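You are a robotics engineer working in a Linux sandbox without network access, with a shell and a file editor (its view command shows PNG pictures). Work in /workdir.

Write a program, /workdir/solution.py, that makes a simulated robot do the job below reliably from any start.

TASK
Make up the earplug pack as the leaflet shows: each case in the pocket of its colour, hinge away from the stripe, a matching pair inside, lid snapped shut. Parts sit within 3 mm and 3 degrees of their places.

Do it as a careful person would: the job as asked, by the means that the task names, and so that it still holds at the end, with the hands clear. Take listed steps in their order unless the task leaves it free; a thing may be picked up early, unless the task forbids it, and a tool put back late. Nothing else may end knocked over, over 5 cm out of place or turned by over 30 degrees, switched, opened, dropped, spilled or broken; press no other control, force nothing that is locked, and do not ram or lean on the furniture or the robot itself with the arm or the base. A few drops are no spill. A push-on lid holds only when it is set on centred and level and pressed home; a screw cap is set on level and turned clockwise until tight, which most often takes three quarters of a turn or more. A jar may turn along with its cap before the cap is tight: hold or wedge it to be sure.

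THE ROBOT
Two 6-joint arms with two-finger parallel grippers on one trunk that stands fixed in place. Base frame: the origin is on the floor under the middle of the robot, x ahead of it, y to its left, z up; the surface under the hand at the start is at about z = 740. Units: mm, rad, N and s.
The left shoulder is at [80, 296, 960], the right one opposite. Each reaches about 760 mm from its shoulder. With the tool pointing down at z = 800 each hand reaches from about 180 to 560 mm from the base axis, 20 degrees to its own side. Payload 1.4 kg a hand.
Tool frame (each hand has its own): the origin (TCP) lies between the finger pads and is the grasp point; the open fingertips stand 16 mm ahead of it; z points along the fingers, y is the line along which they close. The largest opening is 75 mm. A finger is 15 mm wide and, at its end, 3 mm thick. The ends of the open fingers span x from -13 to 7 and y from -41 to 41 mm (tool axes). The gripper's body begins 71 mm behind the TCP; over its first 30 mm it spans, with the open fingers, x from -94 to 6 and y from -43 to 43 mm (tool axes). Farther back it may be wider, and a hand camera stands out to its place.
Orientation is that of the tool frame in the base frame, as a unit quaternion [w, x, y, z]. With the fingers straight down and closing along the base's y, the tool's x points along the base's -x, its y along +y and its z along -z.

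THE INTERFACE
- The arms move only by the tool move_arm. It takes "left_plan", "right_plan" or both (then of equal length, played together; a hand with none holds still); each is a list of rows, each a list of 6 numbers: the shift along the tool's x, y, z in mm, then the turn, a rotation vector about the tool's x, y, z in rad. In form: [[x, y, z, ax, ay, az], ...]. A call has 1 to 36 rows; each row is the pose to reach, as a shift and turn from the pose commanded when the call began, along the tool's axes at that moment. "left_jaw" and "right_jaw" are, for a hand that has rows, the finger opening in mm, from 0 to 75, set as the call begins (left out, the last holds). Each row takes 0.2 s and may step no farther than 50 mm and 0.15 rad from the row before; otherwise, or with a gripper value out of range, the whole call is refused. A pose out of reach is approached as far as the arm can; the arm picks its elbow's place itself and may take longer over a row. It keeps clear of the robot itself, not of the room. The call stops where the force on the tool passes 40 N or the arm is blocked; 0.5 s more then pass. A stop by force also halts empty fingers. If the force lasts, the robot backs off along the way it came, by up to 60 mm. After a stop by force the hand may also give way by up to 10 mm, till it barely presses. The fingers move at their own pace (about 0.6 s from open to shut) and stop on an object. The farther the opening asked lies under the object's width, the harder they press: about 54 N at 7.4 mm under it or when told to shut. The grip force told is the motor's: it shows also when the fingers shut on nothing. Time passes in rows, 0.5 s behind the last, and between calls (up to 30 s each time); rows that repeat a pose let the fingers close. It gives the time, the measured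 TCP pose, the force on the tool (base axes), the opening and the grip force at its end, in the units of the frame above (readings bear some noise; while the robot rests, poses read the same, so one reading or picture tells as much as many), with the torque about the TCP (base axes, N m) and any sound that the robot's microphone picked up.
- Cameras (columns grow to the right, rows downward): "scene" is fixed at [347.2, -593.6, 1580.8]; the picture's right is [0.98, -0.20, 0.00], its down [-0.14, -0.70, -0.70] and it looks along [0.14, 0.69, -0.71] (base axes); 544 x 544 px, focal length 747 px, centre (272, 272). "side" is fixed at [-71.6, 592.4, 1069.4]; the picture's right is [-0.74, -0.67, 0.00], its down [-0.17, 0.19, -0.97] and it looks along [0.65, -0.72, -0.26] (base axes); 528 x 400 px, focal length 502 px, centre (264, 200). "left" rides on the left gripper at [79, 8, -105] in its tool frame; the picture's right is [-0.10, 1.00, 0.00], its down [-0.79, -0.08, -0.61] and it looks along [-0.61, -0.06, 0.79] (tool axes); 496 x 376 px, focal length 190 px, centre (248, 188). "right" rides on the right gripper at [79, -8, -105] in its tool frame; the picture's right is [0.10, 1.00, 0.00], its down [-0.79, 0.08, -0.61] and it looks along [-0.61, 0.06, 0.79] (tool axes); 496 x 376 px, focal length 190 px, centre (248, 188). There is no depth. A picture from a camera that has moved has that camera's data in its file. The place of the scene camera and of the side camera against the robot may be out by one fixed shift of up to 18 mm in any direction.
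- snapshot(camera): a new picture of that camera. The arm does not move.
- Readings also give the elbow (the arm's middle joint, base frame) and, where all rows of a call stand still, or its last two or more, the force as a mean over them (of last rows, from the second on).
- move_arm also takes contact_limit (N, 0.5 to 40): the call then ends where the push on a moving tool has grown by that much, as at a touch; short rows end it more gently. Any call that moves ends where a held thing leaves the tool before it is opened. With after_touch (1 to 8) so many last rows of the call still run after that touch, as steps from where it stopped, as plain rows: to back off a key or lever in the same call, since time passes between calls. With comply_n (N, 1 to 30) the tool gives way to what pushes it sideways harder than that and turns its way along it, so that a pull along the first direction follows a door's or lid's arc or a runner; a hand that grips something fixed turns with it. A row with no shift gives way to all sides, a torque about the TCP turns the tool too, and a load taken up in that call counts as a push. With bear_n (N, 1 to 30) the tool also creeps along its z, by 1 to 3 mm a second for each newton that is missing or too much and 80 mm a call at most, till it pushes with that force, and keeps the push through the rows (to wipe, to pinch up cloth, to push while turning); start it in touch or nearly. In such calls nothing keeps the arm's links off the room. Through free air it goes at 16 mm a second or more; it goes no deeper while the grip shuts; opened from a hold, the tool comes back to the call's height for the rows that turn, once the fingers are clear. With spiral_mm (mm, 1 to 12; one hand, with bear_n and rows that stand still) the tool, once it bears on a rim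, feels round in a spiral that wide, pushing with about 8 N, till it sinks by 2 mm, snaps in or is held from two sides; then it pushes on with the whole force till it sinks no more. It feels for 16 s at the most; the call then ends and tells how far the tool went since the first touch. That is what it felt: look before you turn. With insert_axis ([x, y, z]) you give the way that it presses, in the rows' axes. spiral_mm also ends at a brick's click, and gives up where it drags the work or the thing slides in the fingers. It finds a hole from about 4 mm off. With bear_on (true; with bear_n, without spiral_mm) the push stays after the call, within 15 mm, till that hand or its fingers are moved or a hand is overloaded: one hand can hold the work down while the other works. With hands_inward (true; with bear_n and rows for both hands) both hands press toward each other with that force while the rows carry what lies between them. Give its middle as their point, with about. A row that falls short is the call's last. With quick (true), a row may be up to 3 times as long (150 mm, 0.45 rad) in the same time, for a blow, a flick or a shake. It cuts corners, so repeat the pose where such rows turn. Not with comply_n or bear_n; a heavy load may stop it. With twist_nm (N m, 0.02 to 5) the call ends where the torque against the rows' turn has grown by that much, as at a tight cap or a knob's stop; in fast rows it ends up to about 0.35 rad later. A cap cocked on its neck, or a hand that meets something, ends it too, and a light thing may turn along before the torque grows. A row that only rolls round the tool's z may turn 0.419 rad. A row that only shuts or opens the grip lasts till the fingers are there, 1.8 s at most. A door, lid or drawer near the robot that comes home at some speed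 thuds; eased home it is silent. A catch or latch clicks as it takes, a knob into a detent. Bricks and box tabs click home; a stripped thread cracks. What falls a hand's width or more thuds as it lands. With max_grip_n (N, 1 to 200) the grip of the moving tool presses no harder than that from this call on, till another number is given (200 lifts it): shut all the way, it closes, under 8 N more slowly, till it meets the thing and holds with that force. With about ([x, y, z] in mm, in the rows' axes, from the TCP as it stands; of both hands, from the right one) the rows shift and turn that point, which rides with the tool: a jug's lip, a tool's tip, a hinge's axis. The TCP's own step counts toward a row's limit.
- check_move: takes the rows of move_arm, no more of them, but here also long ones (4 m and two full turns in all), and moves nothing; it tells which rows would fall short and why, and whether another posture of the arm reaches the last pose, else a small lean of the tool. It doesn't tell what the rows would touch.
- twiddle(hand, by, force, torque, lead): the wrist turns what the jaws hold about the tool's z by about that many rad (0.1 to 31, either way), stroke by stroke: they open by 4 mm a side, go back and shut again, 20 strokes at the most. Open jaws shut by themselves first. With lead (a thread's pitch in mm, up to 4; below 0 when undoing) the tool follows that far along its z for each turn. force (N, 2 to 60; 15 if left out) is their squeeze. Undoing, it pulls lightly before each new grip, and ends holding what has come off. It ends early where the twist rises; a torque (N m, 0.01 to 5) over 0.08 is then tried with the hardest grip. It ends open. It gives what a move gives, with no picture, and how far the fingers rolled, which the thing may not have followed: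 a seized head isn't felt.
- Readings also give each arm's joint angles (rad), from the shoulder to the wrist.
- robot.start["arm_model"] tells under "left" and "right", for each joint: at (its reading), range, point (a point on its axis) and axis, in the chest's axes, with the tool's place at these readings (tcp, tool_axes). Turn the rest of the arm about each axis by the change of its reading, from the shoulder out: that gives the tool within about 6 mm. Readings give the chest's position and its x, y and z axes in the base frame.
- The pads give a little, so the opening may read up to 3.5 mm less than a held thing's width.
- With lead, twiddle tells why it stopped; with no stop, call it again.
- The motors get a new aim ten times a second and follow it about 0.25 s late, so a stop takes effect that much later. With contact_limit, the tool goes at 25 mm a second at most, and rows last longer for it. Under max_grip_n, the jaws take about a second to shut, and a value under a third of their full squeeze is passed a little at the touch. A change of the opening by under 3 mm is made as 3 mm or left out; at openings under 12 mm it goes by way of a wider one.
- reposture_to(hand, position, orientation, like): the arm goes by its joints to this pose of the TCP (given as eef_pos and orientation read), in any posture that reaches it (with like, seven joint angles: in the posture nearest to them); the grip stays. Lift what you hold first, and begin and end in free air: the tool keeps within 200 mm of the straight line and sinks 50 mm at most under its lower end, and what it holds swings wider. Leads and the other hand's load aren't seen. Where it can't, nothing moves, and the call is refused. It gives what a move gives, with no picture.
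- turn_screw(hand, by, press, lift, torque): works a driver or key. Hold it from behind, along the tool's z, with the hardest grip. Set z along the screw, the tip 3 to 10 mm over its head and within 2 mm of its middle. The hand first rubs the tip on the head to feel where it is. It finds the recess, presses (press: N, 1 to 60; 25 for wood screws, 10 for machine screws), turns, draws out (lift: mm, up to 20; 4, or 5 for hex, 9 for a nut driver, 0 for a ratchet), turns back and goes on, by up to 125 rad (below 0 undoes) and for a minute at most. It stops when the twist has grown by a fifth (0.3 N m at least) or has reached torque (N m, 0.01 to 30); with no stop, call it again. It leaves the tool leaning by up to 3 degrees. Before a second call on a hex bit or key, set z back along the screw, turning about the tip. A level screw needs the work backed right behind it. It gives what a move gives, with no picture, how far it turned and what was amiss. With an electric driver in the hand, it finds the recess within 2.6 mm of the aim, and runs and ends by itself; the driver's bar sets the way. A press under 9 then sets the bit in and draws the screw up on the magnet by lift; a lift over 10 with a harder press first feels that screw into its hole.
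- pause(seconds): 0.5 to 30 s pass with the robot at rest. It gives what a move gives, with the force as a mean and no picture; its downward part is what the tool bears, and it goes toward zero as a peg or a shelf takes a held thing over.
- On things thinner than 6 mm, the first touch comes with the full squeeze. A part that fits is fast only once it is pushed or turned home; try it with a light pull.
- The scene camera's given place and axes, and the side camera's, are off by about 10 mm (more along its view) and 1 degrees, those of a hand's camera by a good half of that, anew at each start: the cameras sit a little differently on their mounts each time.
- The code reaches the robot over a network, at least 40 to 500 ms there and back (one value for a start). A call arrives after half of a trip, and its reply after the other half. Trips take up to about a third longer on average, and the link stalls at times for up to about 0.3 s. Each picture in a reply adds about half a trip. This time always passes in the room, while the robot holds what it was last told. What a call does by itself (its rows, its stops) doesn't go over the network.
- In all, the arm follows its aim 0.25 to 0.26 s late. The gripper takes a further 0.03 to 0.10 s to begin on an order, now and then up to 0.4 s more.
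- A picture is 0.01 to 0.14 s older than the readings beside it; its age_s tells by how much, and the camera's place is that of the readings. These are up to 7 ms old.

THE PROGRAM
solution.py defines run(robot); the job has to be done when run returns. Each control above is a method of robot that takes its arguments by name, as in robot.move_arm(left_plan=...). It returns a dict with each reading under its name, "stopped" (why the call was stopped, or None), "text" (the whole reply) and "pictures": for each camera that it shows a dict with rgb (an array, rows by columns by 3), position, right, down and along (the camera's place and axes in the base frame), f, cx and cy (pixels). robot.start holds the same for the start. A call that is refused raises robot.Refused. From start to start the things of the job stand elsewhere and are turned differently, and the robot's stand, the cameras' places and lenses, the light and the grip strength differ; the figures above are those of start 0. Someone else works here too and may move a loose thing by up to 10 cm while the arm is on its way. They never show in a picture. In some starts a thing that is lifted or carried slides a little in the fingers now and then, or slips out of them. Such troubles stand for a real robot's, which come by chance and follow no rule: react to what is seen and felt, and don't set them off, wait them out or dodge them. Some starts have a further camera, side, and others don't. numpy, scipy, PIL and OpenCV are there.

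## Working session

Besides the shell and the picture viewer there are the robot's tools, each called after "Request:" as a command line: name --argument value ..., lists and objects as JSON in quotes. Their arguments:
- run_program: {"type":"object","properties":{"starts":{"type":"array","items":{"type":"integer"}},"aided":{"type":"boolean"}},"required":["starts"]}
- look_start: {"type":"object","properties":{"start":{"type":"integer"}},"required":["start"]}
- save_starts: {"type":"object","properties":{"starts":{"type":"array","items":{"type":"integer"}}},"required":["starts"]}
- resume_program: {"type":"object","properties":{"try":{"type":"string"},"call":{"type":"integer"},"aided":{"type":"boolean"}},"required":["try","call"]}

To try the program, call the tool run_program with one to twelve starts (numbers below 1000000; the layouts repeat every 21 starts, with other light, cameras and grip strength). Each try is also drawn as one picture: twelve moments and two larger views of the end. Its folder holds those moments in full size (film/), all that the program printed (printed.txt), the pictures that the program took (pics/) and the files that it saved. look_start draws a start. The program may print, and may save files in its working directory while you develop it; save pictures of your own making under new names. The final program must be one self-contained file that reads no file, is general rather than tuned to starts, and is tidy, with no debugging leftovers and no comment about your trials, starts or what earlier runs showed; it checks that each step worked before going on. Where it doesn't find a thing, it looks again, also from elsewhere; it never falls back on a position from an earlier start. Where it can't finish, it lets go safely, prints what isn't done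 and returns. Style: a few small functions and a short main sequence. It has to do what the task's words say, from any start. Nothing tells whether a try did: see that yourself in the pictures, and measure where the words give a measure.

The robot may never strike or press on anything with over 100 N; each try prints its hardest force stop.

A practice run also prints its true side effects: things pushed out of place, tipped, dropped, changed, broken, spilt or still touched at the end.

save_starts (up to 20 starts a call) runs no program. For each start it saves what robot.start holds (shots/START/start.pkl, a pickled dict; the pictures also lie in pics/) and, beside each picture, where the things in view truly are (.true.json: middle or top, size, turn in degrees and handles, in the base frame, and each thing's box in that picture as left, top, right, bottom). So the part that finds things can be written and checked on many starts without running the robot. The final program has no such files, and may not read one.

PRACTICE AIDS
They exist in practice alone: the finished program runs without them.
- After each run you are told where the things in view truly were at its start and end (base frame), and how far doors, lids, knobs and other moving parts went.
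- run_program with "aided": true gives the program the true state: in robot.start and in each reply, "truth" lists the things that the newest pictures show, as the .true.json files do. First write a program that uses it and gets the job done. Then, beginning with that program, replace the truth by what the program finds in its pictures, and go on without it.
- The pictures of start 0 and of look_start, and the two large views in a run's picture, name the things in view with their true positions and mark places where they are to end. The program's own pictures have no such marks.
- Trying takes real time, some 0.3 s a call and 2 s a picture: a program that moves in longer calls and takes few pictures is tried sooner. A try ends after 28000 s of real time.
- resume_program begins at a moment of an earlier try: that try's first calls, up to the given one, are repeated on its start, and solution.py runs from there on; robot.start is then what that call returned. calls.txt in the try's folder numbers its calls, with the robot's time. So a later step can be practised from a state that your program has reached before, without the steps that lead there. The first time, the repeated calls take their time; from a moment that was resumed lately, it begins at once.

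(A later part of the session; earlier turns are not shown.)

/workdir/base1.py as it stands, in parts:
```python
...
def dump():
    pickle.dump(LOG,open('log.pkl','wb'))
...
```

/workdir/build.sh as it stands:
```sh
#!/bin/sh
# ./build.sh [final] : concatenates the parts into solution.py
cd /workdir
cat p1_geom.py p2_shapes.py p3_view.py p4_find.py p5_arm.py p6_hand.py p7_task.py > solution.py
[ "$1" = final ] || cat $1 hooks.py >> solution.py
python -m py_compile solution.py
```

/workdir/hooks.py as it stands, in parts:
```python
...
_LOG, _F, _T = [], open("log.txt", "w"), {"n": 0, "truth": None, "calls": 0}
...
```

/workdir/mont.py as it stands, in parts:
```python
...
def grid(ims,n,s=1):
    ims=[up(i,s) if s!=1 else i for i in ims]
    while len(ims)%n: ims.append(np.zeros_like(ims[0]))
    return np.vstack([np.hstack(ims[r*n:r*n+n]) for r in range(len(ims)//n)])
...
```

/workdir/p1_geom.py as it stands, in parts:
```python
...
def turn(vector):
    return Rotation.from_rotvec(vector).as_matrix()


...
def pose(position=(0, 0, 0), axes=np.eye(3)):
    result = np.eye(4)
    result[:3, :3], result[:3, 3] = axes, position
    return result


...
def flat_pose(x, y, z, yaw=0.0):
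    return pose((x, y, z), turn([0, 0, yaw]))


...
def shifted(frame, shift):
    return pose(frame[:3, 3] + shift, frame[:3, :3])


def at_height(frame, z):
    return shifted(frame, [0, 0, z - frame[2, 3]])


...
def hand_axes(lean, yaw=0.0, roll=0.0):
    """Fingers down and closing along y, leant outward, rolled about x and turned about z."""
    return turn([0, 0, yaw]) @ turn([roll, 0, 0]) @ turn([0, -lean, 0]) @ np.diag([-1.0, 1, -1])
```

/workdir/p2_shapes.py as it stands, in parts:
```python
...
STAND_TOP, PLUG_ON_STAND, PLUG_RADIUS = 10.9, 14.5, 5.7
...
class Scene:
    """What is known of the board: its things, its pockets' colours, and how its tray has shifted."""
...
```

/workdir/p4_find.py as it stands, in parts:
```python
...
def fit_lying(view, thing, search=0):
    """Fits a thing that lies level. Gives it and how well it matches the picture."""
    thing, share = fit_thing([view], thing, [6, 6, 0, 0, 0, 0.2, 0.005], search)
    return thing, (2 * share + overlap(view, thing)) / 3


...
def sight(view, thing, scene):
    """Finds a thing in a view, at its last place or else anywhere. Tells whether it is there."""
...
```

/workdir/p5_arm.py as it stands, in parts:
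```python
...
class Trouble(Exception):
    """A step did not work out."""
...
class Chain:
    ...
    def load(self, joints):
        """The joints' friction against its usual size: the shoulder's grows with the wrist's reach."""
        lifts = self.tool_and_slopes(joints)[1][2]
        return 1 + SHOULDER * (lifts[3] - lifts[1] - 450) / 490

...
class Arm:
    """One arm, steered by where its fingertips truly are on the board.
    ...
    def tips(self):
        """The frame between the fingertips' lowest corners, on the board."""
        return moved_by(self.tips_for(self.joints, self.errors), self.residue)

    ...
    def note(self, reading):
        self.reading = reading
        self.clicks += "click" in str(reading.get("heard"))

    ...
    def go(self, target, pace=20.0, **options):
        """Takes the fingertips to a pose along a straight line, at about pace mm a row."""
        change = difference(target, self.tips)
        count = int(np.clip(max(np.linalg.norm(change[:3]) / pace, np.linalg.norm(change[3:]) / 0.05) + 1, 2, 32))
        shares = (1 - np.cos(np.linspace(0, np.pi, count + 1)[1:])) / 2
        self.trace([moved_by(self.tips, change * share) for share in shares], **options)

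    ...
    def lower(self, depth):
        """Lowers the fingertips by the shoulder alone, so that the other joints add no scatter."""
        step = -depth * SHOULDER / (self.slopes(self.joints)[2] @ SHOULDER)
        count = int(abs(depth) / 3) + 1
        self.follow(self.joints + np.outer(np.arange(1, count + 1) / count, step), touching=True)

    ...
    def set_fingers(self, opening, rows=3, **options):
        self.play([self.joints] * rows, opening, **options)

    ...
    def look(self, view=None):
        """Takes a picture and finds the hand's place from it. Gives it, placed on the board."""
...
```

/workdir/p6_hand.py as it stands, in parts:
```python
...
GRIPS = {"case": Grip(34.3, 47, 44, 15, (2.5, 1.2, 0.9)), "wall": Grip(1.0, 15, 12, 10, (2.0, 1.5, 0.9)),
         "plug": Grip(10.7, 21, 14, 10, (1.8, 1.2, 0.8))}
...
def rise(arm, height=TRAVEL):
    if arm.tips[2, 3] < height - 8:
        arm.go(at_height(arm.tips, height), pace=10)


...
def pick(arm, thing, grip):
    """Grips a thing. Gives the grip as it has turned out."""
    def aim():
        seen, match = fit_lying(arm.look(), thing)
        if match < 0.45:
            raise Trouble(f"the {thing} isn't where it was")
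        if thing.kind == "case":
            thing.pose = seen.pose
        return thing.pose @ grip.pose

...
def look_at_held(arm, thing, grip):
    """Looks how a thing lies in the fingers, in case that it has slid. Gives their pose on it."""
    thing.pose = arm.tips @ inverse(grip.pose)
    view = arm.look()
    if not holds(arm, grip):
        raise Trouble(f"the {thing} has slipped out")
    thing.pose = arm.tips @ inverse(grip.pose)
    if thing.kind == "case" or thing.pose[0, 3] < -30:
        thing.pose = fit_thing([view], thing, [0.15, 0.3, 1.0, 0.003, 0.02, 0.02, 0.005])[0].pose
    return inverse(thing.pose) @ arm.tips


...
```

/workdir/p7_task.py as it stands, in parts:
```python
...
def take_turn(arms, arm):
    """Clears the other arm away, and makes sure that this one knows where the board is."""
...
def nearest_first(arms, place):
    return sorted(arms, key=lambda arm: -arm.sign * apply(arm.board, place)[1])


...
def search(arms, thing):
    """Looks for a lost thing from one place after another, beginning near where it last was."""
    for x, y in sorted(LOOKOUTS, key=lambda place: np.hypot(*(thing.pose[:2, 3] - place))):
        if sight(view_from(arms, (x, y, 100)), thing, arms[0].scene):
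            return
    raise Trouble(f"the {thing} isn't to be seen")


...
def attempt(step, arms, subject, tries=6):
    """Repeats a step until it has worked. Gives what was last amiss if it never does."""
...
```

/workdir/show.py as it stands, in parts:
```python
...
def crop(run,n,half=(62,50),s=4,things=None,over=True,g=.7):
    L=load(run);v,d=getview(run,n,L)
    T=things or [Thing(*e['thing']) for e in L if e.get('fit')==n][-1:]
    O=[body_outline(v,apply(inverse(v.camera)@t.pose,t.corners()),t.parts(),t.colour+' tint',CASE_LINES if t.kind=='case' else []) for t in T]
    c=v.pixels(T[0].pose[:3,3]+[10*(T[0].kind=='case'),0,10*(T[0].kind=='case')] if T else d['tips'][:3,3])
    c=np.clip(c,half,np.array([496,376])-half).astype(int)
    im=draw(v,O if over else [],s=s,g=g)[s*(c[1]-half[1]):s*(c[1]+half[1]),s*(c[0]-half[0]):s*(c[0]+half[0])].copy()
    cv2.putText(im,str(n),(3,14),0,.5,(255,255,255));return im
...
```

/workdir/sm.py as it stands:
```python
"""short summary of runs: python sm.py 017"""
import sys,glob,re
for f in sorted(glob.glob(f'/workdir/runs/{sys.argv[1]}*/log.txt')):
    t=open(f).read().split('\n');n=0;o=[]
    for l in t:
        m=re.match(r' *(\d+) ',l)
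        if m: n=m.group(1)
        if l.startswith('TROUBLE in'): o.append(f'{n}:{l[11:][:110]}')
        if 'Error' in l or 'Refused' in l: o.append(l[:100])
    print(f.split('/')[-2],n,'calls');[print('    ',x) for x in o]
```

```bash
cd /workdir; cat > e20.py <<'E'
# drop tests on the bare board
SETTINGS = {"A": (12, -8.5, -0.8, 10), "B": (17, -8.5, -0.8, 10), "C": (12, -8.5, 0.7, 10), "D": (0, -3.5, 0.7, 10), "E": (12, -8.5, -0.8, 3), "F": (12, -8.5, 0.7, 3)}
def true_plug(near):
    T = _T["truth"]; b = _T["board"]
    u = min((u for u in T if u["name"] == "silicone plug"), key=lambda u: np.linalg.norm(u["centre"] - b - near))
    return [*(u["centre"] - b), u["yaw"] + 90, u["tilt"]]
def run(robot):
    scene = Scene(); arms = [Arm(robot, "left", scene), Arm(robot, "right", scene)]
    for arm in arms: attempt(survey, arms, arm)
    arm = nearest_first(arms, (0, 0, 0))[0]; take_turn(arms, arm)
    plug = min((t for t in scene.things if t.kind == "plug"), key=lambda t: abs(t.pose[1, 3] - 60 * arm.sign))
    rows = []; names = list(SETTINGS); rng = np.random.default_rng(int(robot.start["left_eef_pos"][0] * 10))
    for k in range(60):
        name = names[k % 6]; nose, gx, gz, squeeze = SETTINGS[name]
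        try:
            if plug.lost: search(arms, plug)
            grip = pick(arm, plug, replace(GRIPS["plug"], squeeze=squeeze, pose=pose((gx, 0, gz), hand_axes(np.radians(28)))))
            rise(arm, 30); held = look_at_held(arm, plug, grip); w = arm.opening
            target = at_height(flat_pose(-38, 0, 0) @ pose(axes=turn([0, np.radians(nose), 0])) @ held, 10.1)
            arm.go(shifted(target, [0, 0, 10]), pace=8); arm.look()
            for _ in range(3):
                arm.lower(arm.tips[2, 3] - 10.1); arm.look()
                if arm.tips[2, 3] < 11.4: break
            a = true_plug(arm.tips[:3, 3]); tips = arm.tips
            arm.set_fingers(14); arm.lower(-8); rise(arm, 40); plug.pose = flat_pose(-40, 0, PLUG_RADIUS)
            sight(arm.look(), plug, scene); b = true_plug(tips[:3, 3])
            rows.append((name, tips, held, w, a, b, plug.pose))
        except Trouble as e:
            note("TROUBLE", name, e); rows.append((name, str(e))); plug.lost = True; arm.set_fingers(21); rise(arm)
        pickle.dump(rows, open("drops.pkl", "wb"))
E
./build.sh e20.py; cat > t50.py <<'E'
import pickle,glob,sys,numpy as np
np.set_printoptions(precision=1,suppress=True,linewidth=200)
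R=sum((pickle.load(open(f,'rb')) for r in sys.argv[1:] for f in glob.glob(f'runs/{r}*/drops.pkl')),[])
for n in sorted({r[0] for r in R}):
    S=[r for r in R if r[0]==n and len(r)>2];bad=[r[1] for r in R if r[0]==n and len(r)==2]
    a=np.array([r[4] for r in S]);b=np.array([r[5] for r in S]);d=b-a;z=np.array([r[1][2,3] for r in S]);roll=np.abs(d[:,1])>2.5
    hy=np.degrees([np.arctan2(-r[1][0,1],r[1][1,1]) for r in S]);vy=np.degrees([np.arctan2(-r[6][0,1],r[6][1,1]) for r in S])
    g=(np.abs(b[:,3])<20)&(np.abs(a[:,3])<20);e=(b[:,3]-hy)[g]
    print(n,len(S),'z %.1f±%.1f'%(z.mean(),z.std()),'pz %.1f'%a[:,2].mean(),'held %.1f±%.1f'%((a[:,3]-hy)[g].mean(),(a[:,3]-hy)[g].std()),'end %.1f±%.1f'%(e.mean(),e.std()),'>2.5:',(np.abs(e-np.median(e))>2.5).sum(),'of',g.sum(),'vis %.1f±%.1f'%((vy-hy).mean(),(vy-hy).std()),'dx %.1f±%.1f'%(d[:,0].mean(),d[:,0].std()),'rolls',(d[:,1]>2.5).sum(),(d[:,1]<-2.5).sum(),'w %.1f'%np.mean([r[3] for r in S]),len(bad),set(bad) or '')
E
```

```text
(no output)
```

Request:
run_program --starts '[3,5,6,10]' --aided true

```text
start 3: the program ran to its end; ended at 1337 s after 1071 calls; force stops 0; side effects: none; picture: runs/036_start3/film.png
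truly, at the start (base frame, mm): tinted case middle [535.0, 195.0, 756.0], turned -90.0 degrees; silicone plug middle [438.0, -78.0, 766.0], turned -90.0 degrees; silicone plug middle [438.0, 186.0, 766.0], turned -90.0 degrees; tinted case middle [535.0, -205.0, 756.0], turned -90.0 degrees; silicone plug middle [438.0, 90.0, 766.0], turned -90.0 degrees; silicone plug middle [438.0, -174.0, 766.0], turned -90.0 degrees; tinted case middle [535.0, 265.0, 756.0], turned -90.0 degrees; silicone plug middle [438.0, 138.0, 766.0], turned -90.0 degrees; silicone plug middle [438.0, -30.0, 766.0], turned -90.0 degrees; tinted case middle [535.0, -135.0, 756.0], turned -90.0 degrees; silicone plug middle [438.0, -126.0, 766.0], turned -90.0 degrees; silicone plug middle [438.0, 234.0, 766.0], turned -90.0 degrees; yellow pyjama top middle [480.0, -616.0, 768.0], its own corners (two of the hem, then the upper outer ends) [[417.0, -598.0, 742.0], [446.0, -685.0, 742.0], [476.0, -712.0, 741.0], [436.0, -534.0, 741.0]], the middle of its top edge [580.0, -637.0, 742.0], 20% lying open; green case lid middle [571.0, 265.0, 767.0], turned to 146.3 degrees (shut 0.0, open 170.0); yellow case lid middle [571.0, -205.0, 767.0], turned to 146.3 degrees (shut 0.0, open 170.0)
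truly, at the end (base frame, mm): tinted case middle [535.0, 195.0, 756.0], turned -90.0 degrees; silicone plug middle [438.0, -79.0, 766.0], turned -87.0 degrees; silicone plug middle [438.0, 186.0, 766.0], turned -88.0 degrees; tinted case middle [535.0, -205.0, 756.0], turned -90.0 degrees; silicone plug middle [466.0, 39.0, 757.0], turned -95.0 degrees; silicone plug middle [438.0, -175.0, 766.0], turned -87.0 degrees; tinted case middle [535.0, 265.0, 756.0], turned -90.0 degrees; silicone plug middle [438.0, 138.0, 766.0], turned -87.0 degrees; silicone plug middle [438.0, -30.0, 766.0], turned -86.0 degrees; tinted case middle [535.0, -135.0, 756.0], turned -90.0 degrees; silicone plug middle [438.0, -127.0, 766.0], turned -87.0 degrees; silicone plug middle [438.0, 234.0, 766.0], turned -88.0 degrees; earplug board middle [510.0, 30.0, 751.0], turned -90.0 degrees; pack tray middle [540.0, 30.0, 755.0], turned -90.0 degrees; red case lid middle [571.0, 195.0, 767.0], turned to 147.9 degrees (shut 0.0, open 170.0); blue case lid middle [571.0, -135.0, 767.0], turned to 147.9 degrees (shut 0.0, open 170.0)
truly, parts that move: green case lid turns from 0 (shut) to 170 (open) degrees: 146.3 at the start, 146.3 to 146.3 on the way, 146.3 at the end; yellow case lid turns from 0 (shut) to 170 (open) degrees: 146.3 at the start, 146.3 to 146.3 on the way, 146.3 at the end; blue case lid turns from 0 (shut) to 170 (open) degrees: 146.3 at the start, 146.3 to 147.9 on the way, 147.9 at the end; red case lid turns from 0 (shut) to 170 (open) degrees: 146.3 at the start, 146.3 to 147.9 on the way, 147.9 at the end

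start 5: the program ran to its end; ended at 1825 s after 1097 calls; force stops 0; side effects: none; picture: runs/036_start5/film.png
truly, at the start (base frame, mm): tinted case middle [535.0, 195.0, 756.0], turned -90.0 degrees; silicone plug middle [438.0, -78.0, 766.0], turned -90.0 degrees; silicone plug middle [438.0, 186.0, 766.0], turned -90.0 degrees; tinted case middle [535.0, -205.0, 756.0], turned -90.0 degrees; silicone plug middle [438.0, 90.0, 766.0], turned -90.0 degrees; silicone plug middle [438.0, -174.0, 766.0], turned -90.0 degrees; tinted case middle [535.0, 265.0, 756.0], turned -90.0 degrees; silicone plug middle [438.0, 138.0, 766.0], turned -90.0 degrees; silicone plug middle [438.0, -30.0, 766.0], turned -90.0 degrees; tinted case middle [535.0, -135.0, 756.0], turned -90.0 degrees; silicone plug middle [438.0, -126.0, 766.0], turned -90.0 degrees; silicone plug middle [438.0, 234.0, 766.0], turned -90.0 degrees; earplug board middle [510.0, 30.0, 751.0], turned -90.0 degrees; blue case lid middle [571.0, -135.0, 767.0], turned to 146.3 degrees (shut 0.0, open 170.0); pack tray middle [540.0, 30.0, 755.0], turned -90.0 degrees; yellow case lid middle [571.0, -205.0, 767.0], turned to 146.3 degrees (shut 0.0, open 170.0)
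truly, at the end (base frame, mm): tinted case middle [535.0, 195.0, 756.0], turned -90.0 degrees; silicone plug middle [438.0, -78.0, 766.0], turned -89.0 degrees; silicone plug middle [438.0, 186.0, 766.0], turned -90.0 degrees; tinted case middle [535.0, -205.0, 756.0], turned -90.0 degrees; silicone plug middle [466.0, 30.0, 757.0], turned -90.0 degrees; silicone plug middle [438.0, -174.0, 766.0], turned -88.0 degrees; tinted case middle [535.0, 265.0, 756.0], turned -90.0 degrees; silicone plug middle [438.0, 138.0, 766.0], turned -90.0 degrees; silicone plug middle [438.0, -30.0, 766.0], turned -90.0 degrees; tinted case middle [535.0, -135.0, 756.0], turned -90.0 degrees; silicone plug middle [438.0, -126.0, 766.0], turned -89.0 degrees; silicone plug middle [438.0, 234.0, 766.0], turned -90.0 degrees; earplug board middle [510.0, 30.0, 751.0], turned -90.0 degrees; pack tray middle [540.0, 30.0, 755.0], turned -90.0 degrees; red case lid middle [571.0, 195.0, 767.0], turned to 147.9 degrees (shut 0.0, open 170.0); blue case lid middle [571.0, -135.0, 767.0], turned to 147.9 degrees (shut 0.0, open 170.0)
truly, parts that move: blue case lid turns from 0 (shut) to 170 (open) degrees: 146.3 at the start, 146.3 to 147.9 on the way, 147.9 at the end; yellow case lid turns from 0 (shut) to 170 (open) degrees: 146.3 at the start, 146.3 to 146.3 on the way, 146.3 at the end; red case lid turns from 0 (shut) to 170 (open) degrees: 146.3 at the start, 146.3 to 147.9 on the way, 147.9 at the end; green case lid turns from 0 (shut) to 170 (open) degrees: 146.3 at the start, 146.3 to 146.3 on the way, 146.3 at the end

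start 6: the program ran to its end; ended at 877 s after 595 calls; force stops 0; side effects: none; picture: runs/036_start6/film.png
truly, at the start (base frame, mm): tinted case middle [535.0, 195.0, 756.0], turned -90.0 degrees; silicone plug middle [438.0, -78.0, 766.0], turned -90.0 degrees; silicone plug middle [438.0, 186.0, 766.0], turned -90.0 degrees; tinted case middle [535.0, -205.0, 756.0], turned -90.0 degrees; silicone plug middle [438.0, 90.0, 766.0], turned -90.0 degrees; silicone plug middle [438.0, -174.0, 766.0], turned -90.0 degrees; tinted case middle [535.0, 265.0, 756.0], turned -90.0 degrees; silicone plug middle [438.0, 138.0, 766.0], turned -90.0 degrees; silicone plug middle [438.0, -30.0, 766.0], turned -90.0 degrees; tinted case middle [535.0, -135.0, 756.0], turned -90.0 degrees; silicone plug middle [438.0, -126.0, 766.0], turned -90.0 degrees; silicone plug middle [438.0, 234.0, 766.0], turned -90.0 degrees; earplug board middle [510.0, 30.0, 751.0], turned -90.0 degrees; pack tray middle [540.0, 30.0, 755.0], turned -90.0 degrees; yellow pyjama top middle [479.0, -616.0, 769.0], its own corners (two of the hem, then the upper outer ends) [[417.0, -598.0, 742.0], [446.0, -686.0, 742.0], [476.0, -713.0, 741.0], [437.0, -533.0, 741.0]], the middle of its top edge [580.0, -633.0, 747.0], 20% lying open; red case lid middle [571.0, 195.0, 767.0], turned to 146.3 degrees (shut 0.0, open 170.0)
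truly, at the end (base frame, mm): tinted case middle [535.0, 195.0, 756.0], turned -90.0 degrees; silicone plug middle [438.0, -78.0, 766.0], turned -89.0 degrees; silicone plug middle [438.0, 186.0, 766.0], turned -90.0 degrees; tinted case middle [535.0, -205.0, 756.0], turned -90.0 degrees; silicone plug middle [466.0, 38.0, 757.0], turned -92.0 degrees; silicone plug middle [438.0, -174.0, 766.0], turned -89.0 degrees; tinted case middle [535.0, 265.0, 756.0], turned -90.0 degrees; silicone plug middle [438.0, 138.0, 766.0], turned -90.0 degrees; silicone plug middle [438.0, -30.0, 766.0], turned -89.0 degrees; tinted case middle [535.0, -135.0, 756.0], turned -90.0 degrees; silicone plug middle [438.0, -126.0, 766.0], turned -89.0 degrees; silicone plug middle [438.0, 234.0, 766.0], turned -90.0 degrees; earplug board middle [510.0, 30.0, 751.0], turned -90.0 degrees; pack tray middle [540.0, 30.0, 755.0], turned -90.0 degrees; red case lid middle [571.0, 195.0, 767.0], turned to 146.5 degrees (shut 0.0, open 170.0); blue case lid middle [571.0, -135.0, 767.0], turned to 146.5 degrees (shut 0.0, open 170.0)
truly, parts that move: red case lid turns from 0 (shut) to 170 (open) degrees: 146.3 at the start, 146.3 to 146.5 on the way, 146.5 at the end; yellow case lid turns from 0 (shut) to 170 (open) degrees: 146.3 at the start, 146.3 to 146.5 on the way, 146.5 at the end; green case lid turns from 0 (shut) to 170 (open) degrees: 146.3 at the start, 146.3 to 146.5 on the way, 146.5 at the end; blue case lid turns from 0 (shut) to 170 (open) degrees: 146.3 at the start, 146.3 to 146.5 on the way, 146.5 at the end

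start 10: the program ran to its end; ended at 1926 s after 1192 calls; force stops 0; side effects: none; picture: runs/036_start10/film.png
truly, at the start (base frame, mm): tinted case middle [535.0, 145.0, 756.0], turned -90.0 degrees; silicone plug middle [438.0, -128.0, 766.0], turned -90.0 degrees; silicone plug middle [438.0, 136.0, 766.0], turned -90.0 degrees; tinted case middle [535.0, -255.0, 756.0], turned -90.0 degrees; silicone plug middle [438.0, 40.0, 766.0], turned -90.0 degrees; silicone plug middle [438.0, -224.0, 766.0], turned -90.0 degrees; tinted case middle [535.0, 215.0, 756.0], turned -90.0 degrees; silicone plug middle [438.0, 88.0, 766.0], turned -90.0 degrees; silicone plug middle [438.0, -80.0, 766.0], turned -90.0 degrees; tinted case middle [535.0, -185.0, 756.0], turned -90.0 degrees; silicone plug middle [438.0, -176.0, 766.0], turned -90.0 degrees; silicone plug middle [438.0, 184.0, 766.0], turned -90.0 degrees; yellow pyjama top middle [480.0, -666.0, 768.0], its own corners (two of the hem, then the upper outer ends) [[417.0, -648.0, 742.0], [446.0, -735.0, 742.0], [476.0, -762.0, 741.0], [436.0, -583.0, 741.0]], the middle of its top edge [580.0, -686.0, 742.0], 20% lying open; yellow case lid middle [571.0, -255.0, 767.0], turned to 146.3 degrees (shut 0.0, open 170.0); green case lid middle [571.0, 215.0, 767.0], turned to 146.3 degrees (shut 0.0, open 170.0)
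truly, at the end (base frame, mm): tinted case middle [535.0, 145.0, 756.0], turned -90.0 degrees; silicone plug middle [438.0, -128.0, 766.0], turned -89.0 degrees; silicone plug middle [438.0, 136.0, 766.0], turned -89.0 degrees; tinted case middle [535.0, -255.0, 756.0], turned -90.0 degrees; silicone plug middle [438.0, 40.0, 766.0], turned -89.0 degrees; silicone plug middle [438.0, -224.0, 766.0], turned -89.0 degrees; tinted case middle [535.0, 215.0, 756.0], turned -90.0 degrees; silicone plug middle [438.0, 88.0, 766.0], turned -89.0 degrees; silicone plug middle [462.0, -23.0, 757.0], turned -88.0 degrees; tinted case middle [535.0, -185.0, 756.0], turned -90.0 degrees; silicone plug middle [438.0, -176.0, 766.0], turned -89.0 degrees; silicone plug middle [438.0, 184.0, 766.0], turned -89.0 degrees; earplug board middle [510.0, -20.0, 751.0], turned -90.0 degrees; pack tray middle [540.0, -20.0, 755.0], turned -90.0 degrees; blue case lid middle [571.0, -185.0, 767.0], turned to 147.6 degrees (shut 0.0, open 170.0); red case lid middle [571.0, 145.0, 767.0], turned to 147.6 degrees (shut 0.0, open 170.0)
truly, parts that move: yellow case lid turns from 0 (shut) to 170 (open) degrees: 146.3 at the start, 146.3 to 146.3 on the way, 146.3 at the end; green case lid turns from 0 (shut) to 170 (open) degrees: 146.3 at the start, 146.3 to 146.3 on the way, 146.3 at the end; blue case lid turns from 0 (shut) to 170 (open) degrees: 146.3 at the start, 146.3 to 147.6 on the way, 147.6 at the end; red case lid turns from 0 (shut) to 170 (open) degrees: 146.3 at the start, 146.3 to 147.6 on the way, 147.6 at the end
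```

```bash
cd /workdir; python t50.py 036; python sm.py 036 | cut -c1-110 | awk '{k=$0; sub(/^ *[0-9]+:/,"",k); if(k!=p)print; p=k}' | head -20; tail -5 runs/036_start6/log.txt | cut -c1-200
```

```text
A 31 z 9.7±1.1 pz 8.2 held -0.2±8.3 end 0.2±1.4 >2.5: 1 of 19 vis -0.8±4.9 dx -3.1±2.1 rolls 4 8 w 10.5 9 {"the yellow plug isn't where it was"}
B 30 z 9.7±0.9 pz 7.5 held 0.8±12.7 end 0.0±3.9 >2.5: 3 of 17 vis 0.1±3.3 dx -4.2±2.5 rolls 2 3 w 10.5 10 {"the yellow plug isn't where it was"}
C 30 z 9.9±1.1 pz 6.9 held 1.2±8.5 end 0.7±1.1 >2.5: 1 of 18 vis -0.1±2.6 dx -2.6±1.6 rolls 4 4 w 10.4 10 {"the yellow plug isn't where it was"}
D 32 z 10.1±1.1 pz 9.0 held 0.5±0.8 end 0.7±1.8 >2.5: 3 of 21 vis 0.1±1.7 dx -1.2±1.3 rolls 11 3 w 10.3 8 {"the yellow plug isn't where it was"}
E 32 z 9.8±1.1 pz 8.3 held 0.5±6.7 end 0.4±1.8 >2.5: 3 of 18 vis 0.7±3.1 dx -3.3±1.6 rolls 6 5 w 10.6 8 {"the yellow plug isn't where it was"}
F 31 z 10.1±0.8 pz 6.9 held -0.1±8.0 end -0.4±1.8 >2.5: 4 of 20 vis -0.5±1.7 dx -3.5±2.4 rolls 6 3 w 10.5 9 {"the yellow plug isn't where it was"}
036_start10 1192 calls
036_start3 1071 calls
036_start5 1097 calls
036_start6 595 calls
     46:pick the yellow plug isn't where it was
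       yellow plug (-44.0,7.8,5.7|r0.0 p0.0 y-2.8) d[ 0.1  0.1 -0. ] lid 147 sh 0.52 ov 0.16 TRUE [-44.   8.   6.] t0 y-2
TROUBLE in pick the yellow plug isn't where it was
TROUBLE F the yellow plug isn't where it was
 594 l 3r (-55.3,8.4,4.7|r0.4 p27.6 y-3.1) dq[0 0 0 0 0 0] miss[-2  0  0  0  0  0] w21.1 F[ 1 -1  0] 
 595 l 9r (-54.4,7.3,45.6|r0.3 p27.8 y-3.1) dq[ -1 -82 -43 125   0  -1] miss[-1  0  1  4  0 -1] w21.1 F[-2  0 -1] 
```

```bash
cd /workdir; rm -f v/a.png; grep -n "look (" runs/036_start6/log.txt | tail -3 | cut -c1-100; n=$(grep " look (" runs/036_start6/log.txt | tail -1 | awk '{print $1}'); python - <<E
from show import *
a=crop('036_start6',$n,half=(40,36),s=6,over=True);b=crop('036_start6',$n,half=(40,36),s=6,over=False)
cv2.imwrite('v/a.png',grid([a,b],2))
E
python - <<'E'
import pickle,numpy as np
R=pickle.load(open('/workdir/runs/036_start5/drops.pkl','rb'))
print(' | '.join(f"{r[0]} z{r[1][2,3]:.1f} r{np.degrees(r[1][2,1]):.0f} t{r[4][4]}>{r[5][4]} d{r[5][0]-r[4][0]:.0f},{r[5][1]-r[4][1]:.0f} {r[5][3]:.0f}" for r in R[:42]))
E
```

```text
1061: 587 look (-36.7,69.8,99.1|r-0.1 p12.1 y0.1) jump[ 0.1 -0.3 -0.4] sh 0.96 chi 0.7 tray[ 0.6 -0.
1065: 589 look (-54.0,8.2,43.9|r0.1 p28.0 y-2.4) jump[-0.4 -0.2  0.1] sh 0.92 chi 0.6 tray[ 0.2 -0.1
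1069: 593 look (-54.8,9.2,4.7|r0.4 p27.6 y-3.0) jump[-2.   0.7 -1.4] sh 0.85 chi 1.4 tray[ 0.4 -0.1]
A z10.2 r1 t13>45 d-3,4 -1 | B z10.3 r1 t45>45 d-9,-1 -2 | C z9.5 r1 t40>45 d-3,1 2 | D z9.9 r0 t42>45 d-2,-1 -1 | E z9.5 r1 t47>45 d-4,-1 -2 | F z9.8 r1 t42>45 d-1,1 1 | A z9.5 r1 t46>45 d-1,0 0 | B z9.1 r1 t48>45 d-4,0 -1 | C z9.6 r1 t43>45 d-2,0 1 | D z8.3 r1 t40>45 d-1,0 2 | E z11.3 r1 t46>0 d-3,-4 1 | F z9.6 r1 t13>0 d-1,0 3 | A z7.9 r1 t13>0 d-3,0 -2 | B z10.3 r1 t18>0 d-2,0 1 | C z9.4 r1 t13>0 d-3,0 1 | D z11.1 r0 t1>0 d-2,-1 2 | E z12.3 r1 t13>0 d-3,0 0 | F z10.6 r1 t13>0 d-10,0 2 | A z10.7 r1 t13>0 d-2,1 1 | B z9.9 r1 t19>0 d-3,0 0 | C z8.5 r1 t9>0 d-1,0 0 | D z7.7 r1 t1>0 d0,0 0 | E z9.2 r1 t13>0 d-2,1 1 | F z9.6 r1 t13>0 d-2,1 1 | A z9.7 r1 t13>0 d-2,0 0 | B z9.2 r1 t18>0 d-3,0 0 | C z10.9 r1 t13>45 d-2,-5 2 | D z11.1 r1 t52>0 d-4,6 -3 | E z9.2 r0 t13>0 d-2,0 0 | F z11.2 r0 t13>45 d-2,-5 -3 | A z10.1 r1 t44>45 d-1,-1 -1 | B z9.6 r1 t50>45 d-2,0 0 | C z8.3 r1 t54>45 d-2,1 0 | D z9.6 r1 t49>45 d-1,0 1 | E z8.1 r1 t46>45 d-4,0 1 | F z9.1 r1 t48>45 d-1,0 0 | A z10.5 r0 t49>90 d-4,-4 -88 | B z9.6 r1 t89>90 d-5,1 -50 | C z11.3 r1 t92>45 d-2,5 2 | D z11.4 r1 t47>0 d-2,4 1 | E z9.3 r1 t13>0 d-4,1 1 | F z9.3 r1 t12>0 d-2,0 0
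```

View /workdir/v/a.png

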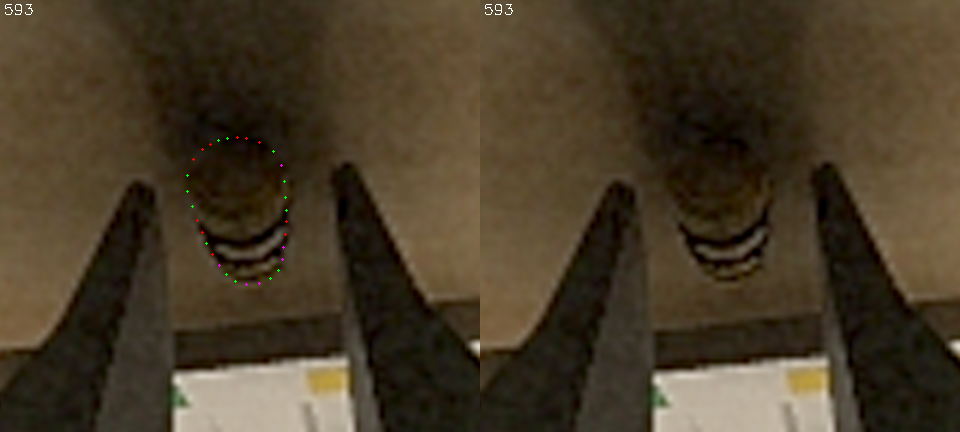

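```bash
cd /workdir; python - <<'E'
import pickle,glob,numpy as np,re
R=[r for f in glob.glob('runs/036*/drops.pkl') for r in pickle.load(open(f,'rb')) if len(r)>2]
for names in('AE','B','CF','D'):
  for lo,hi in((0,9),(9,9.7),(9.7,10.4),(10.4,13)):
    S=[r for r in R if r[0] in names and lo<=r[1][2,3]<hi]
    a=np.array([r[4] for r in S]);b=np.array([r[5] for r in S]);d=b-a;hy=np.degrees([np.arctan2(-r[1][0,1],r[1][1,1]) for r in S])
    g=np.abs(b[:,4]-90)>20;e=(b[:,3]-hy+90)%180-90;e=e[g]
    print(names,lo,len(S),'rolls',(np.abs(d[:,1])>2.5).sum(),'dx %.1f±%.1f'%(d[:,0].mean(),d[:,0].std()),'yaw %.1f±%.1f'%(e.mean(),e.std()),e.round().astype(int))
M={'case':[],'plug':[]}
for f in glob.glob('runs/0[23]5*/log.txt'):
    st=None;low=False
    for l in open(f):
        if l[0].isupper(): st=l.split()[0]
        m=re.match(r' *\d+ look \(.*?,.*?,(.*?)\|',l)
        if m: low=float(m.group(1))<25
        m=re.search(r'^ +\w+ (case|plug) .* sh (\S+) ov (\S+)',l)
        if m and st=='PICK': M.setdefault(m.group(1)+'high'*(not low),[]).append((2*float(m.group(2))+float(m.group(3)))/3)
for k in M: print(k,len(M[k]),np.percentile(M[k],[0,1,3,10,50]).round(2))
E
```

```text
AE 0 16 rolls 1 dx -3.1±1.7 yaw -0.1±1.6 [ 1  0 -1  2  1 -1  0 -1 -4  1 -2  1  1]
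AE 9 17 rolls 2 dx -2.5±1.6 yaw -0.9±7.3 [  0   2   0   0  -1  10 -28   0   1  -1  -2   0   1   0   1  -1   1]
AE 9.7 10 rolls 6 dx -2.9±1.7 yaw 2.6±4.6 [ 5 -3 13  5  5  1 -1  0 -1]
AE 10.4 20 rolls 14 dx -3.9±2.1 yaw 0.1±1.1 [-1  0 -1 -1  2 -1  0 -2  2  1  1  0  1  1  1 -1]
B 0 4 rolls 0 dx -2.8±0.4 yaw 1.8±4.0 [ 7  0 -2]
B 9 14 rolls 0 dx -3.7±1.6 yaw -0.1±1.4 [ 0  1  3 -2  0  0 -1 -1  0  0 -2  1]
B 9.7 7 rolls 2 dx -4.7±3.0 yaw -0.1±1.7 [-1 -2  3 -2  1  0]
B 10.4 5 rolls 3 dx -6.0±3.4 yaw 0.9±7.5 [ 0 -8 -1 13]
CF 0 7 rolls 0 dx -2.4±1.3 yaw 0.8±1.6 [ 1  1  4  0  0 -1]
CF 9 24 rolls 0 dx -2.8±1.6 yaw 0.2±1.6 [ 0  3 -2  0 -1  0  0 -5  0 -1  1  2  2  1  3  1  1  0  0  0  0  0  1]
CF 9.7 8 rolls 0 dx -3.0±2.8 yaw -1.4±3.7 [-11   0  -1   0   0  -1   1   1]
CF 10.4 22 rolls 17 dx -3.5±2.3 yaw -0.2±2.0 [-1  0  4 -1  1  1 -5 -2 -2 -3  0  1 -2  0  0  0  2  2 -3  2  0]
D 0 4 rolls 0 dx -0.8±0.4 yaw 0.6±0.9 [0 2 0]
D 9 5 rolls 1 dx -1.0±0.6 yaw 0.4±0.4 [0 0 1 1]
D 9.7 6 rolls 2 dx -1.3±1.8 yaw 0.4±0.9 [ 1  0  1  1 -1]
D 10.4 17 rolls 11 dx -1.2±1.3 yaw 0.5±2.3 [-3  0  0  0  2 -3  1  3  1  2 -3  1  5  2]
case 244 [0.31 0.74 0.77 0.8  0.85]
plug 555 [0.53 0.59 0.66 0.72 0.84]
casehigh 105 [0.   0.03 0.17 0.8  0.86]
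plughigh 218 [0.31 0.67 0.75 0.8  0.86]
```

```bash
cd /workdir
python - <<'E'
def sub(f,a,b):
    t=open(f).read(); assert t.count(a)==1,(f,a,t.count(a)); open(f,'w').write(t.replace(a,b))
sub('p6_hand.py','''        seen, match = fit_lying(arm.look(), thing)
        if match < 0.45:
            raise Trouble(f"the {thing} isn't where it was")
        if thing.kind == "case":
            thing.pose = seen.pose
''','''        view = arm.look()
        if thing.kind == "case":
            seen, match = fit_lying(view, thing)
            if match < 0.45:
                raise Trouble(f"the {thing} isn't where it was")
            thing.pose = seen.pose
''')
sub('e20.py','SETTINGS = {"A": (12, -8.5, -0.8, 10), "B": (17, -8.5, -0.8, 10), "C": (12, -8.5, 0.7, 10), "D": (0, -3.5, 0.7, 10), "E": (12, -8.5, -0.8, 3), "F": (12, -8.5, 0.7, 3)}',
 'SETTINGS = {"G": (9, -8.5, 1.5, 8), "H": (4, -6, 1.5, 8), "I": (0, -3.5, 1.5, 8), "J": (4, -6, 2.3, 8), "K": (0, -3.5, 2.3, 8), "L": (7, -8.5, 0.7, 8)}')
t=open('e20.py').read().replace('10.1','9.7').replace('< 11.4','< 10.6');open('e20.py','w').write(t)
E
./build.sh e20.py; cat > t51.py <<'E'
import pickle,glob,numpy as np,sys
R=[r for f in glob.glob(f'runs/{sys.argv[1]}*/drops.pkl') for r in pickle.load(open(f,'rb'))]
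for n in sorted({r[0] for r in R}):
  T=[r for r in R if r[0]==n and len(r)>2];print(n,'fails',[r[1][-22:] for r in R if r[0]==n and len(r)==2],'w',np.percentile([r[3] for r in T],[0,10,50]).round(1))
  for lo,hi in((0,9.3),(9.3,10),(10,13)):
    S=[r for r in T if lo<=r[1][2,3]<hi]
    if not S: continue
    a=np.array([r[4] for r in S]);b=np.array([r[5] for r in S]);d=b-a;hy=np.degrees([np.arctan2(-r[1][0,1],r[1][1,1]) for r in S])
    g=np.abs(b[:,4]-90)>20;e=(b[:,3]-hy+90)%180-90;e=e[g]
    print('  ',lo,len(S),'pz %.1f'%a[:,2].mean(),'rolls',(np.abs(d[:,1])>2.5).sum(),'dx %.1f±%.1f'%(d[:,0].mean(),d[:,0].std()),'yaw',*e.round().astype(int))
E
```

```text
(no output)
```

Request:
run_program --starts '[3,6,10,12]' --aided true

```text
start 3: the program ran to its end; ended at 1244 s after 1029 calls; force stops 0; side effects: none; picture: runs/037_start3/film.png
truly, at the start (base frame, mm): tinted case middle [535.0, 195.0, 756.0], turned -90.0 degrees; silicone plug middle [438.0, -78.0, 766.0], turned -90.0 degrees; silicone plug middle [438.0, 186.0, 766.0], turned -90.0 degrees; tinted case middle [535.0, -205.0, 756.0], turned -90.0 degrees; silicone plug middle [438.0, 90.0, 766.0], turned -90.0 degrees; silicone plug middle [438.0, -174.0, 766.0], turned -90.0 degrees; tinted case middle [535.0, 265.0, 756.0], turned -90.0 degrees; silicone plug middle [438.0, 138.0, 766.0], turned -90.0 degrees; silicone plug middle [438.0, -30.0, 766.0], turned -90.0 degrees; tinted case middle [535.0, -135.0, 756.0], turned -90.0 degrees; silicone plug middle [438.0, -126.0, 766.0], turned -90.0 degrees; silicone plug middle [438.0, 234.0, 766.0], turned -90.0 degrees; yellow pyjama top middle [480.0, -616.0, 768.0], its own corners (two of the hem, then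 the upper outer ends) [[417.0, -598.0, 742.0], [446.0, -685.0, 742.0], [476.0, -712.0, 741.0], [436.0, -534.0, 741.0]], the middle of its top edge [580.0, -637.0, 742.0], 20% lying open; green case lid middle [571.0, 265.0, 767.0], turned to 146.3 degrees (shut 0.0, open 170.0); yellow case lid middle [571.0, -205.0, 767.0], turned to 146.3 degrees (shut 0.0, open 170.0)
truly, at the end (base frame, mm): tinted case middle [535.0, 195.0, 756.0], turned -90.0 degrees; silicone plug middle [438.0, -78.0, 766.0], turned -88.0 degrees; silicone plug middle [438.0, 186.0, 766.0], turned -87.0 degrees; tinted case middle [535.0, -205.0, 756.0], turned -90.0 degrees; silicone plug middle [464.0, 35.0, 757.0], turned 106.0 degrees; silicone plug middle [438.0, -174.0, 766.0], turned -87.0 degrees; tinted case middle [535.0, 265.0, 756.0], turned -90.0 degrees; silicone plug middle [438.0, 138.0, 766.0], turned -88.0 degrees; silicone plug middle [438.0, -30.0, 766.0], turned -88.0 degrees; tinted case middle [535.0, -135.0, 756.0], turned -90.0 degrees; silicone plug middle [438.0, -126.0, 766.0], turned -88.0 degrees; silicone plug middle [438.0, 234.0, 766.0], turned -87.0 degrees; earplug board middle [510.0, 30.0, 751.0], turned -90.0 degrees; pack tray middle [540.0, 30.0, 755.0], turned -90.0 degrees; red case lid middle [571.0, 195.0, 767.0], turned to 147.8 degrees (shut 0.0, open 170.0); blue case lid middle [571.0, -135.0, 767.0], turned to 147.8 degrees (shut 0.0, open 170.0)
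truly, parts that move: green case lid turns from 0 (shut) to 170 (open) degrees: 146.3 at the start, 146.3 to 147.1 on the way, 147.1 at the end; yellow case lid turns from 0 (shut) to 170 (open) degrees: 146.3 at the start, 146.3 to 147.2 on the way, 147.2 at the end; blue case lid turns from 0 (shut) to 170 (open) degrees: 146.3 at the start, 146.3 to 147.8 on the way, 147.8 at the end; red case lid turns from 0 (shut) to 170 (open) degrees: 146.3 at the start, 146.3 to 147.8 on the way, 147.8 at the end

start 6: the program ran to its end; ended at 1223 s after 883 calls; force stops 0; side effects: none; picture: runs/037_start6/film.png
truly, at the start (base frame, mm): tinted case middle [535.0, 195.0, 756.0], turned -90.0 degrees; silicone plug middle [438.0, -78.0, 766.0], turned -90.0 degrees; silicone plug middle [438.0, 186.0, 766.0], turned -90.0 degrees; tinted case middle [535.0, -205.0, 756.0], turned -90.0 degrees; silicone plug middle [438.0, 90.0, 766.0], turned -90.0 degrees; silicone plug middle [438.0, -174.0, 766.0], turned -90.0 degrees; tinted case middle [535.0, 265.0, 756.0], turned -90.0 degrees; silicone plug middle [438.0, 138.0, 766.0], turned -90.0 degrees; silicone plug middle [438.0, -30.0, 766.0], turned -90.0 degrees; tinted case middle [535.0, -135.0, 756.0], turned -90.0 degrees; silicone plug middle [438.0, -126.0, 766.0], turned -90.0 degrees; silicone plug middle [438.0, 234.0, 766.0], turned -90.0 degrees; earplug board middle [510.0, 30.0, 751.0], turned -90.0 degrees; pack tray middle [540.0, 30.0, 755.0], turned -90.0 degrees; yellow pyjama top middle [479.0, -616.0, 769.0], its own corners (two of the hem, then the upper outer ends) [[417.0, -598.0, 742.0], [446.0, -686.0, 742.0], [476.0, -713.0, 741.0], [437.0, -533.0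, 741.0]], the middle of its top edge [580.0, -633.0, 747.0], 20% lying open; red case lid middle [571.0, 195.0, 767.0], turned to 146.3 degrees (shut 0.0, open 170.0)
truly, at the end (base frame, mm): tinted case middle [535.0, 195.0, 756.0], turned -90.0 degrees; silicone plug middle [438.0, -78.0, 766.0], turned -90.0 degrees; silicone plug middle [438.0, 186.0, 766.0], turned -90.0 degrees; tinted case middle [535.0, -205.0, 756.0], turned -90.0 degrees; silicone plug middle [471.0, 34.0, 757.0], turned 92.0 degrees; silicone plug middle [438.0, -174.0, 766.0], turned -90.0 degrees; tinted case middle [535.0, 265.0, 756.0], turned -90.0 degrees; silicone plug middle [438.0, 138.0, 766.0], turned -90.0 degrees; silicone plug middle [438.0, -30.0, 766.0], turned -90.0 degrees; tinted case middle [535.0, -135.0, 756.0], turned -90.0 degrees; silicone plug middle [438.0, -126.0, 766.0], turned -90.0 degrees; silicone plug middle [438.0, 234.0, 766.0], turned -90.0 degrees; earplug board middle [510.0, 30.0, 751.0], turned -90.0 degrees; pack tray middle [540.0, 30.0, 755.0], turned -90.0 degrees; red case lid middle [571.0, 195.0, 767.0], turned to 147.2 degrees (shut 0.0, open 170.0); blue case lid middle [571.0, -135.0, 767.0], turned to 147.2 degrees (shut 0.0, open 170.0)
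truly, parts that move: red case lid turns from 0 (shut) to 170 (open) degrees: 146.3 at the start, 146.3 to 147.2 on the way, 147.2 at the end; yellow case lid turns from 0 (shut) to 170 (open) degrees: 146.3 at the start, 146.3 to 147.2 on the way, 147.2 at the end; green case lid turns from 0 (shut) to 170 (open) degrees: 146.3 at the start, 146.3 to 147.2 on the way, 147.2 at the end; blue case lid turns from 0 (shut) to 170 (open) degrees: 146.3 at the start, 146.3 to 147.2 on the way, 147.2 at the end

start 10: the program ran to its end; ended at 1653 s after 1022 calls; force stops 0; side effects: none; picture: runs/037_start10/film.png
truly, at the start (base frame, mm): tinted case middle [535.0, 145.0, 756.0], turned -90.0 degrees; silicone plug middle [438.0, -128.0, 766.0], turned -90.0 degrees; silicone plug middle [438.0, 136.0, 766.0], turned -90.0 degrees; tinted case middle [535.0, -255.0, 756.0], turned -90.0 degrees; silicone plug middle [438.0, 40.0, 766.0], turned -90.0 degrees; silicone plug middle [438.0, -224.0, 766.0], turned -90.0 degrees; tinted case middle [535.0, 215.0, 756.0], turned -90.0 degrees; silicone plug middle [438.0, 88.0, 766.0], turned -90.0 degrees; silicone plug middle [438.0, -80.0, 766.0], turned -90.0 degrees; tinted case middle [535.0, -185.0, 756.0], turned -90.0 degrees; silicone plug middle [438.0, -176.0, 766.0], turned -90.0 degrees; silicone plug middle [438.0, 184.0, 766.0], turned -90.0 degrees; yellow pyjama top middle [480.0, -666.0, 768.0], its own corners (two of the hem, then the upper outer ends) [[417.0, -648.0, 742.0], [446.0, -735.0, 742.0], [476.0, -762.0, 741.0], [436.0, -583.0, 741.0]], the middle of its top edge [580.0, -686.0, 742.0], 20% lying open; yellow case lid middle [571.0, -255.0, 767.0],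 turned to 146.3 degrees (shut 0.0, open 170.0); green case lid middle [571.0, 215.0, 767.0], turned to 146.3 degrees (shut 0.0, open 170.0)
truly, at the end (base frame, mm): tinted case middle [535.0, 145.0, 756.0], turned -90.0 degrees; silicone plug middle [438.0, -128.0, 766.0], turned -89.0 degrees; silicone plug middle [438.0, 136.0, 766.0], turned -88.0 degrees; tinted case middle [535.0, -255.0, 756.0], turned -90.0 degrees; silicone plug middle [438.0, 40.0, 766.0], turned -88.0 degrees; silicone plug middle [438.0, -224.0, 766.0], turned -90.0 degrees; tinted case middle [535.0, 215.0, 756.0], turned -90.0 degrees; silicone plug middle [438.0, 88.0, 766.0], turned -88.0 degrees; silicone plug middle [467.0, -23.0, 757.0], turned -89.0 degrees; tinted case middle [535.0, -185.0, 756.0], turned -90.0 degrees; silicone plug middle [438.0, -176.0, 766.0], turned -88.0 degrees; silicone plug middle [438.0, 184.0, 766.0], turned -87.0 degrees; earplug board middle [510.0, -20.0, 751.0], turned -90.0 degrees; pack tray middle [540.0, -20.0, 755.0], turned -90.0 degrees; blue case lid middle [571.0, -185.0, 767.0], turned to 148.0 degrees (shut 0.0, open 170.0); red case lid middle [571.0, 145.0, 767.0], turned to 148.0 degrees (shut 0.0, open 170.0)
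truly, parts that move: yellow case lid turns from 0 (shut) to 170 (open) degrees: 146.3 at the start, 146.3 to 148 on the way, 148 at the end; green case lid turns from 0 (shut) to 170 (open) degrees: 146.3 at the start, 146.3 to 147.7 on the way, 147.7 at the end; blue case lid turns from 0 (shut) to 170 (open) degrees: 146.3 at the start, 146.3 to 148 on the way, 148 at the end; red case lid turns from 0 (shut) to 170 (open) degrees: 146.3 at the start, 146.3 to 148 on the way, 148 at the end

start 12: the program ran to its end; ended at 1436 s after 1047 calls; force stops 0; side effects: none; picture: runs/037_start12/film.png
truly, at the start (base frame, mm): tinted case middle [535.0, 195.0, 756.0], turned -90.0 degrees; silicone plug middle [438.0, -78.0, 766.0], turned -90.0 degrees; silicone plug middle [438.0, 186.0, 766.0], turned -90.0 degrees; tinted case middle [535.0, -205.0, 756.0], turned -90.0 degrees; silicone plug middle [438.0, 90.0, 766.0], turned -90.0 degrees; silicone plug middle [438.0, -174.0, 766.0], turned -90.0 degrees; tinted case middle [535.0, 265.0, 756.0], turned -90.0 degrees; silicone plug middle [438.0, 138.0, 766.0], turned -90.0 degrees; silicone plug middle [438.0, -30.0, 766.0], turned -90.0 degrees; tinted case middle [535.0, -135.0, 756.0], turned -90.0 degrees; silicone plug middle [438.0, -126.0, 766.0], turned -90.0 degrees; silicone plug middle [438.0, 234.0, 766.0], turned -90.0 degrees; yellow pyjama top middle [480.0, -616.0, 768.0], its own corners (two of the hem, then the upper outer ends) [[417.0, -598.0, 742.0], [446.0, -685.0, 742.0], [476.0, -712.0, 741.0], [436.0, -534.0, 741.0]], the middle of its top edge [580.0, -637.0, 742.0], 20% lying open; green case lid middle [571.0, 265.0, 767.0], turned to 146.3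 degrees (shut 0.0, open 170.0)
truly, at the end (base frame, mm): tinted case middle [535.0, 195.0, 756.0], turned -90.0 degrees; silicone plug middle [438.0, -78.0, 766.0], turned -88.0 degrees; silicone plug middle [438.0, 186.0, 766.0], turned -90.0 degrees; tinted case middle [535.0, -205.0, 756.0], turned -90.0 degrees; silicone plug middle [465.0, 32.0, 757.0], turned -91.0 degrees; silicone plug middle [438.0, -174.0, 766.0], turned -88.0 degrees; tinted case middle [535.0, 265.0, 756.0], turned -90.0 degrees; silicone plug middle [438.0, 138.0, 766.0], turned -89.0 degrees; silicone plug middle [438.0, -30.0, 766.0], turned -88.0 degrees; tinted case middle [535.0, -135.0, 756.0], turned -90.0 degrees; silicone plug middle [438.0, -126.0, 766.0], turned -88.0 degrees; silicone plug middle [438.0, 234.0, 766.0], turned -90.0 degrees; earplug board middle [510.0, 30.0, 751.0], turned -90.0 degrees; pack tray middle [540.0, 30.0, 755.0], turned -90.0 degrees; blue case lid middle [571.0, -135.0, 767.0], turned to 147.5 degrees (shut 0.0, open 170.0); red case lid middle [571.0, 195.0, 767.0], turned to 147.5 degrees (shut 0.0, open 170.0)
truly, parts that move: green case lid turns from 0 (shut) to 170 (open) degrees: 146.3 at the start, 146.3 to 147.5 on the way, 147.5 at the end; yellow case lid turns from 0 (shut) to 170 (open) degrees: 146.3 at the start, 146.3 to 146.3 on the way, 146.3 at the end; blue case lid turns from 0 (shut) to 170 (open) degrees: 146.3 at the start, 146.3 to 147.5 on the way, 147.5 at the end; red case lid turns from 0 (shut) to 170 (open) degrees: 146.3 at the start, 146.3 to 147.5 on the way, 147.5 at the end
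```

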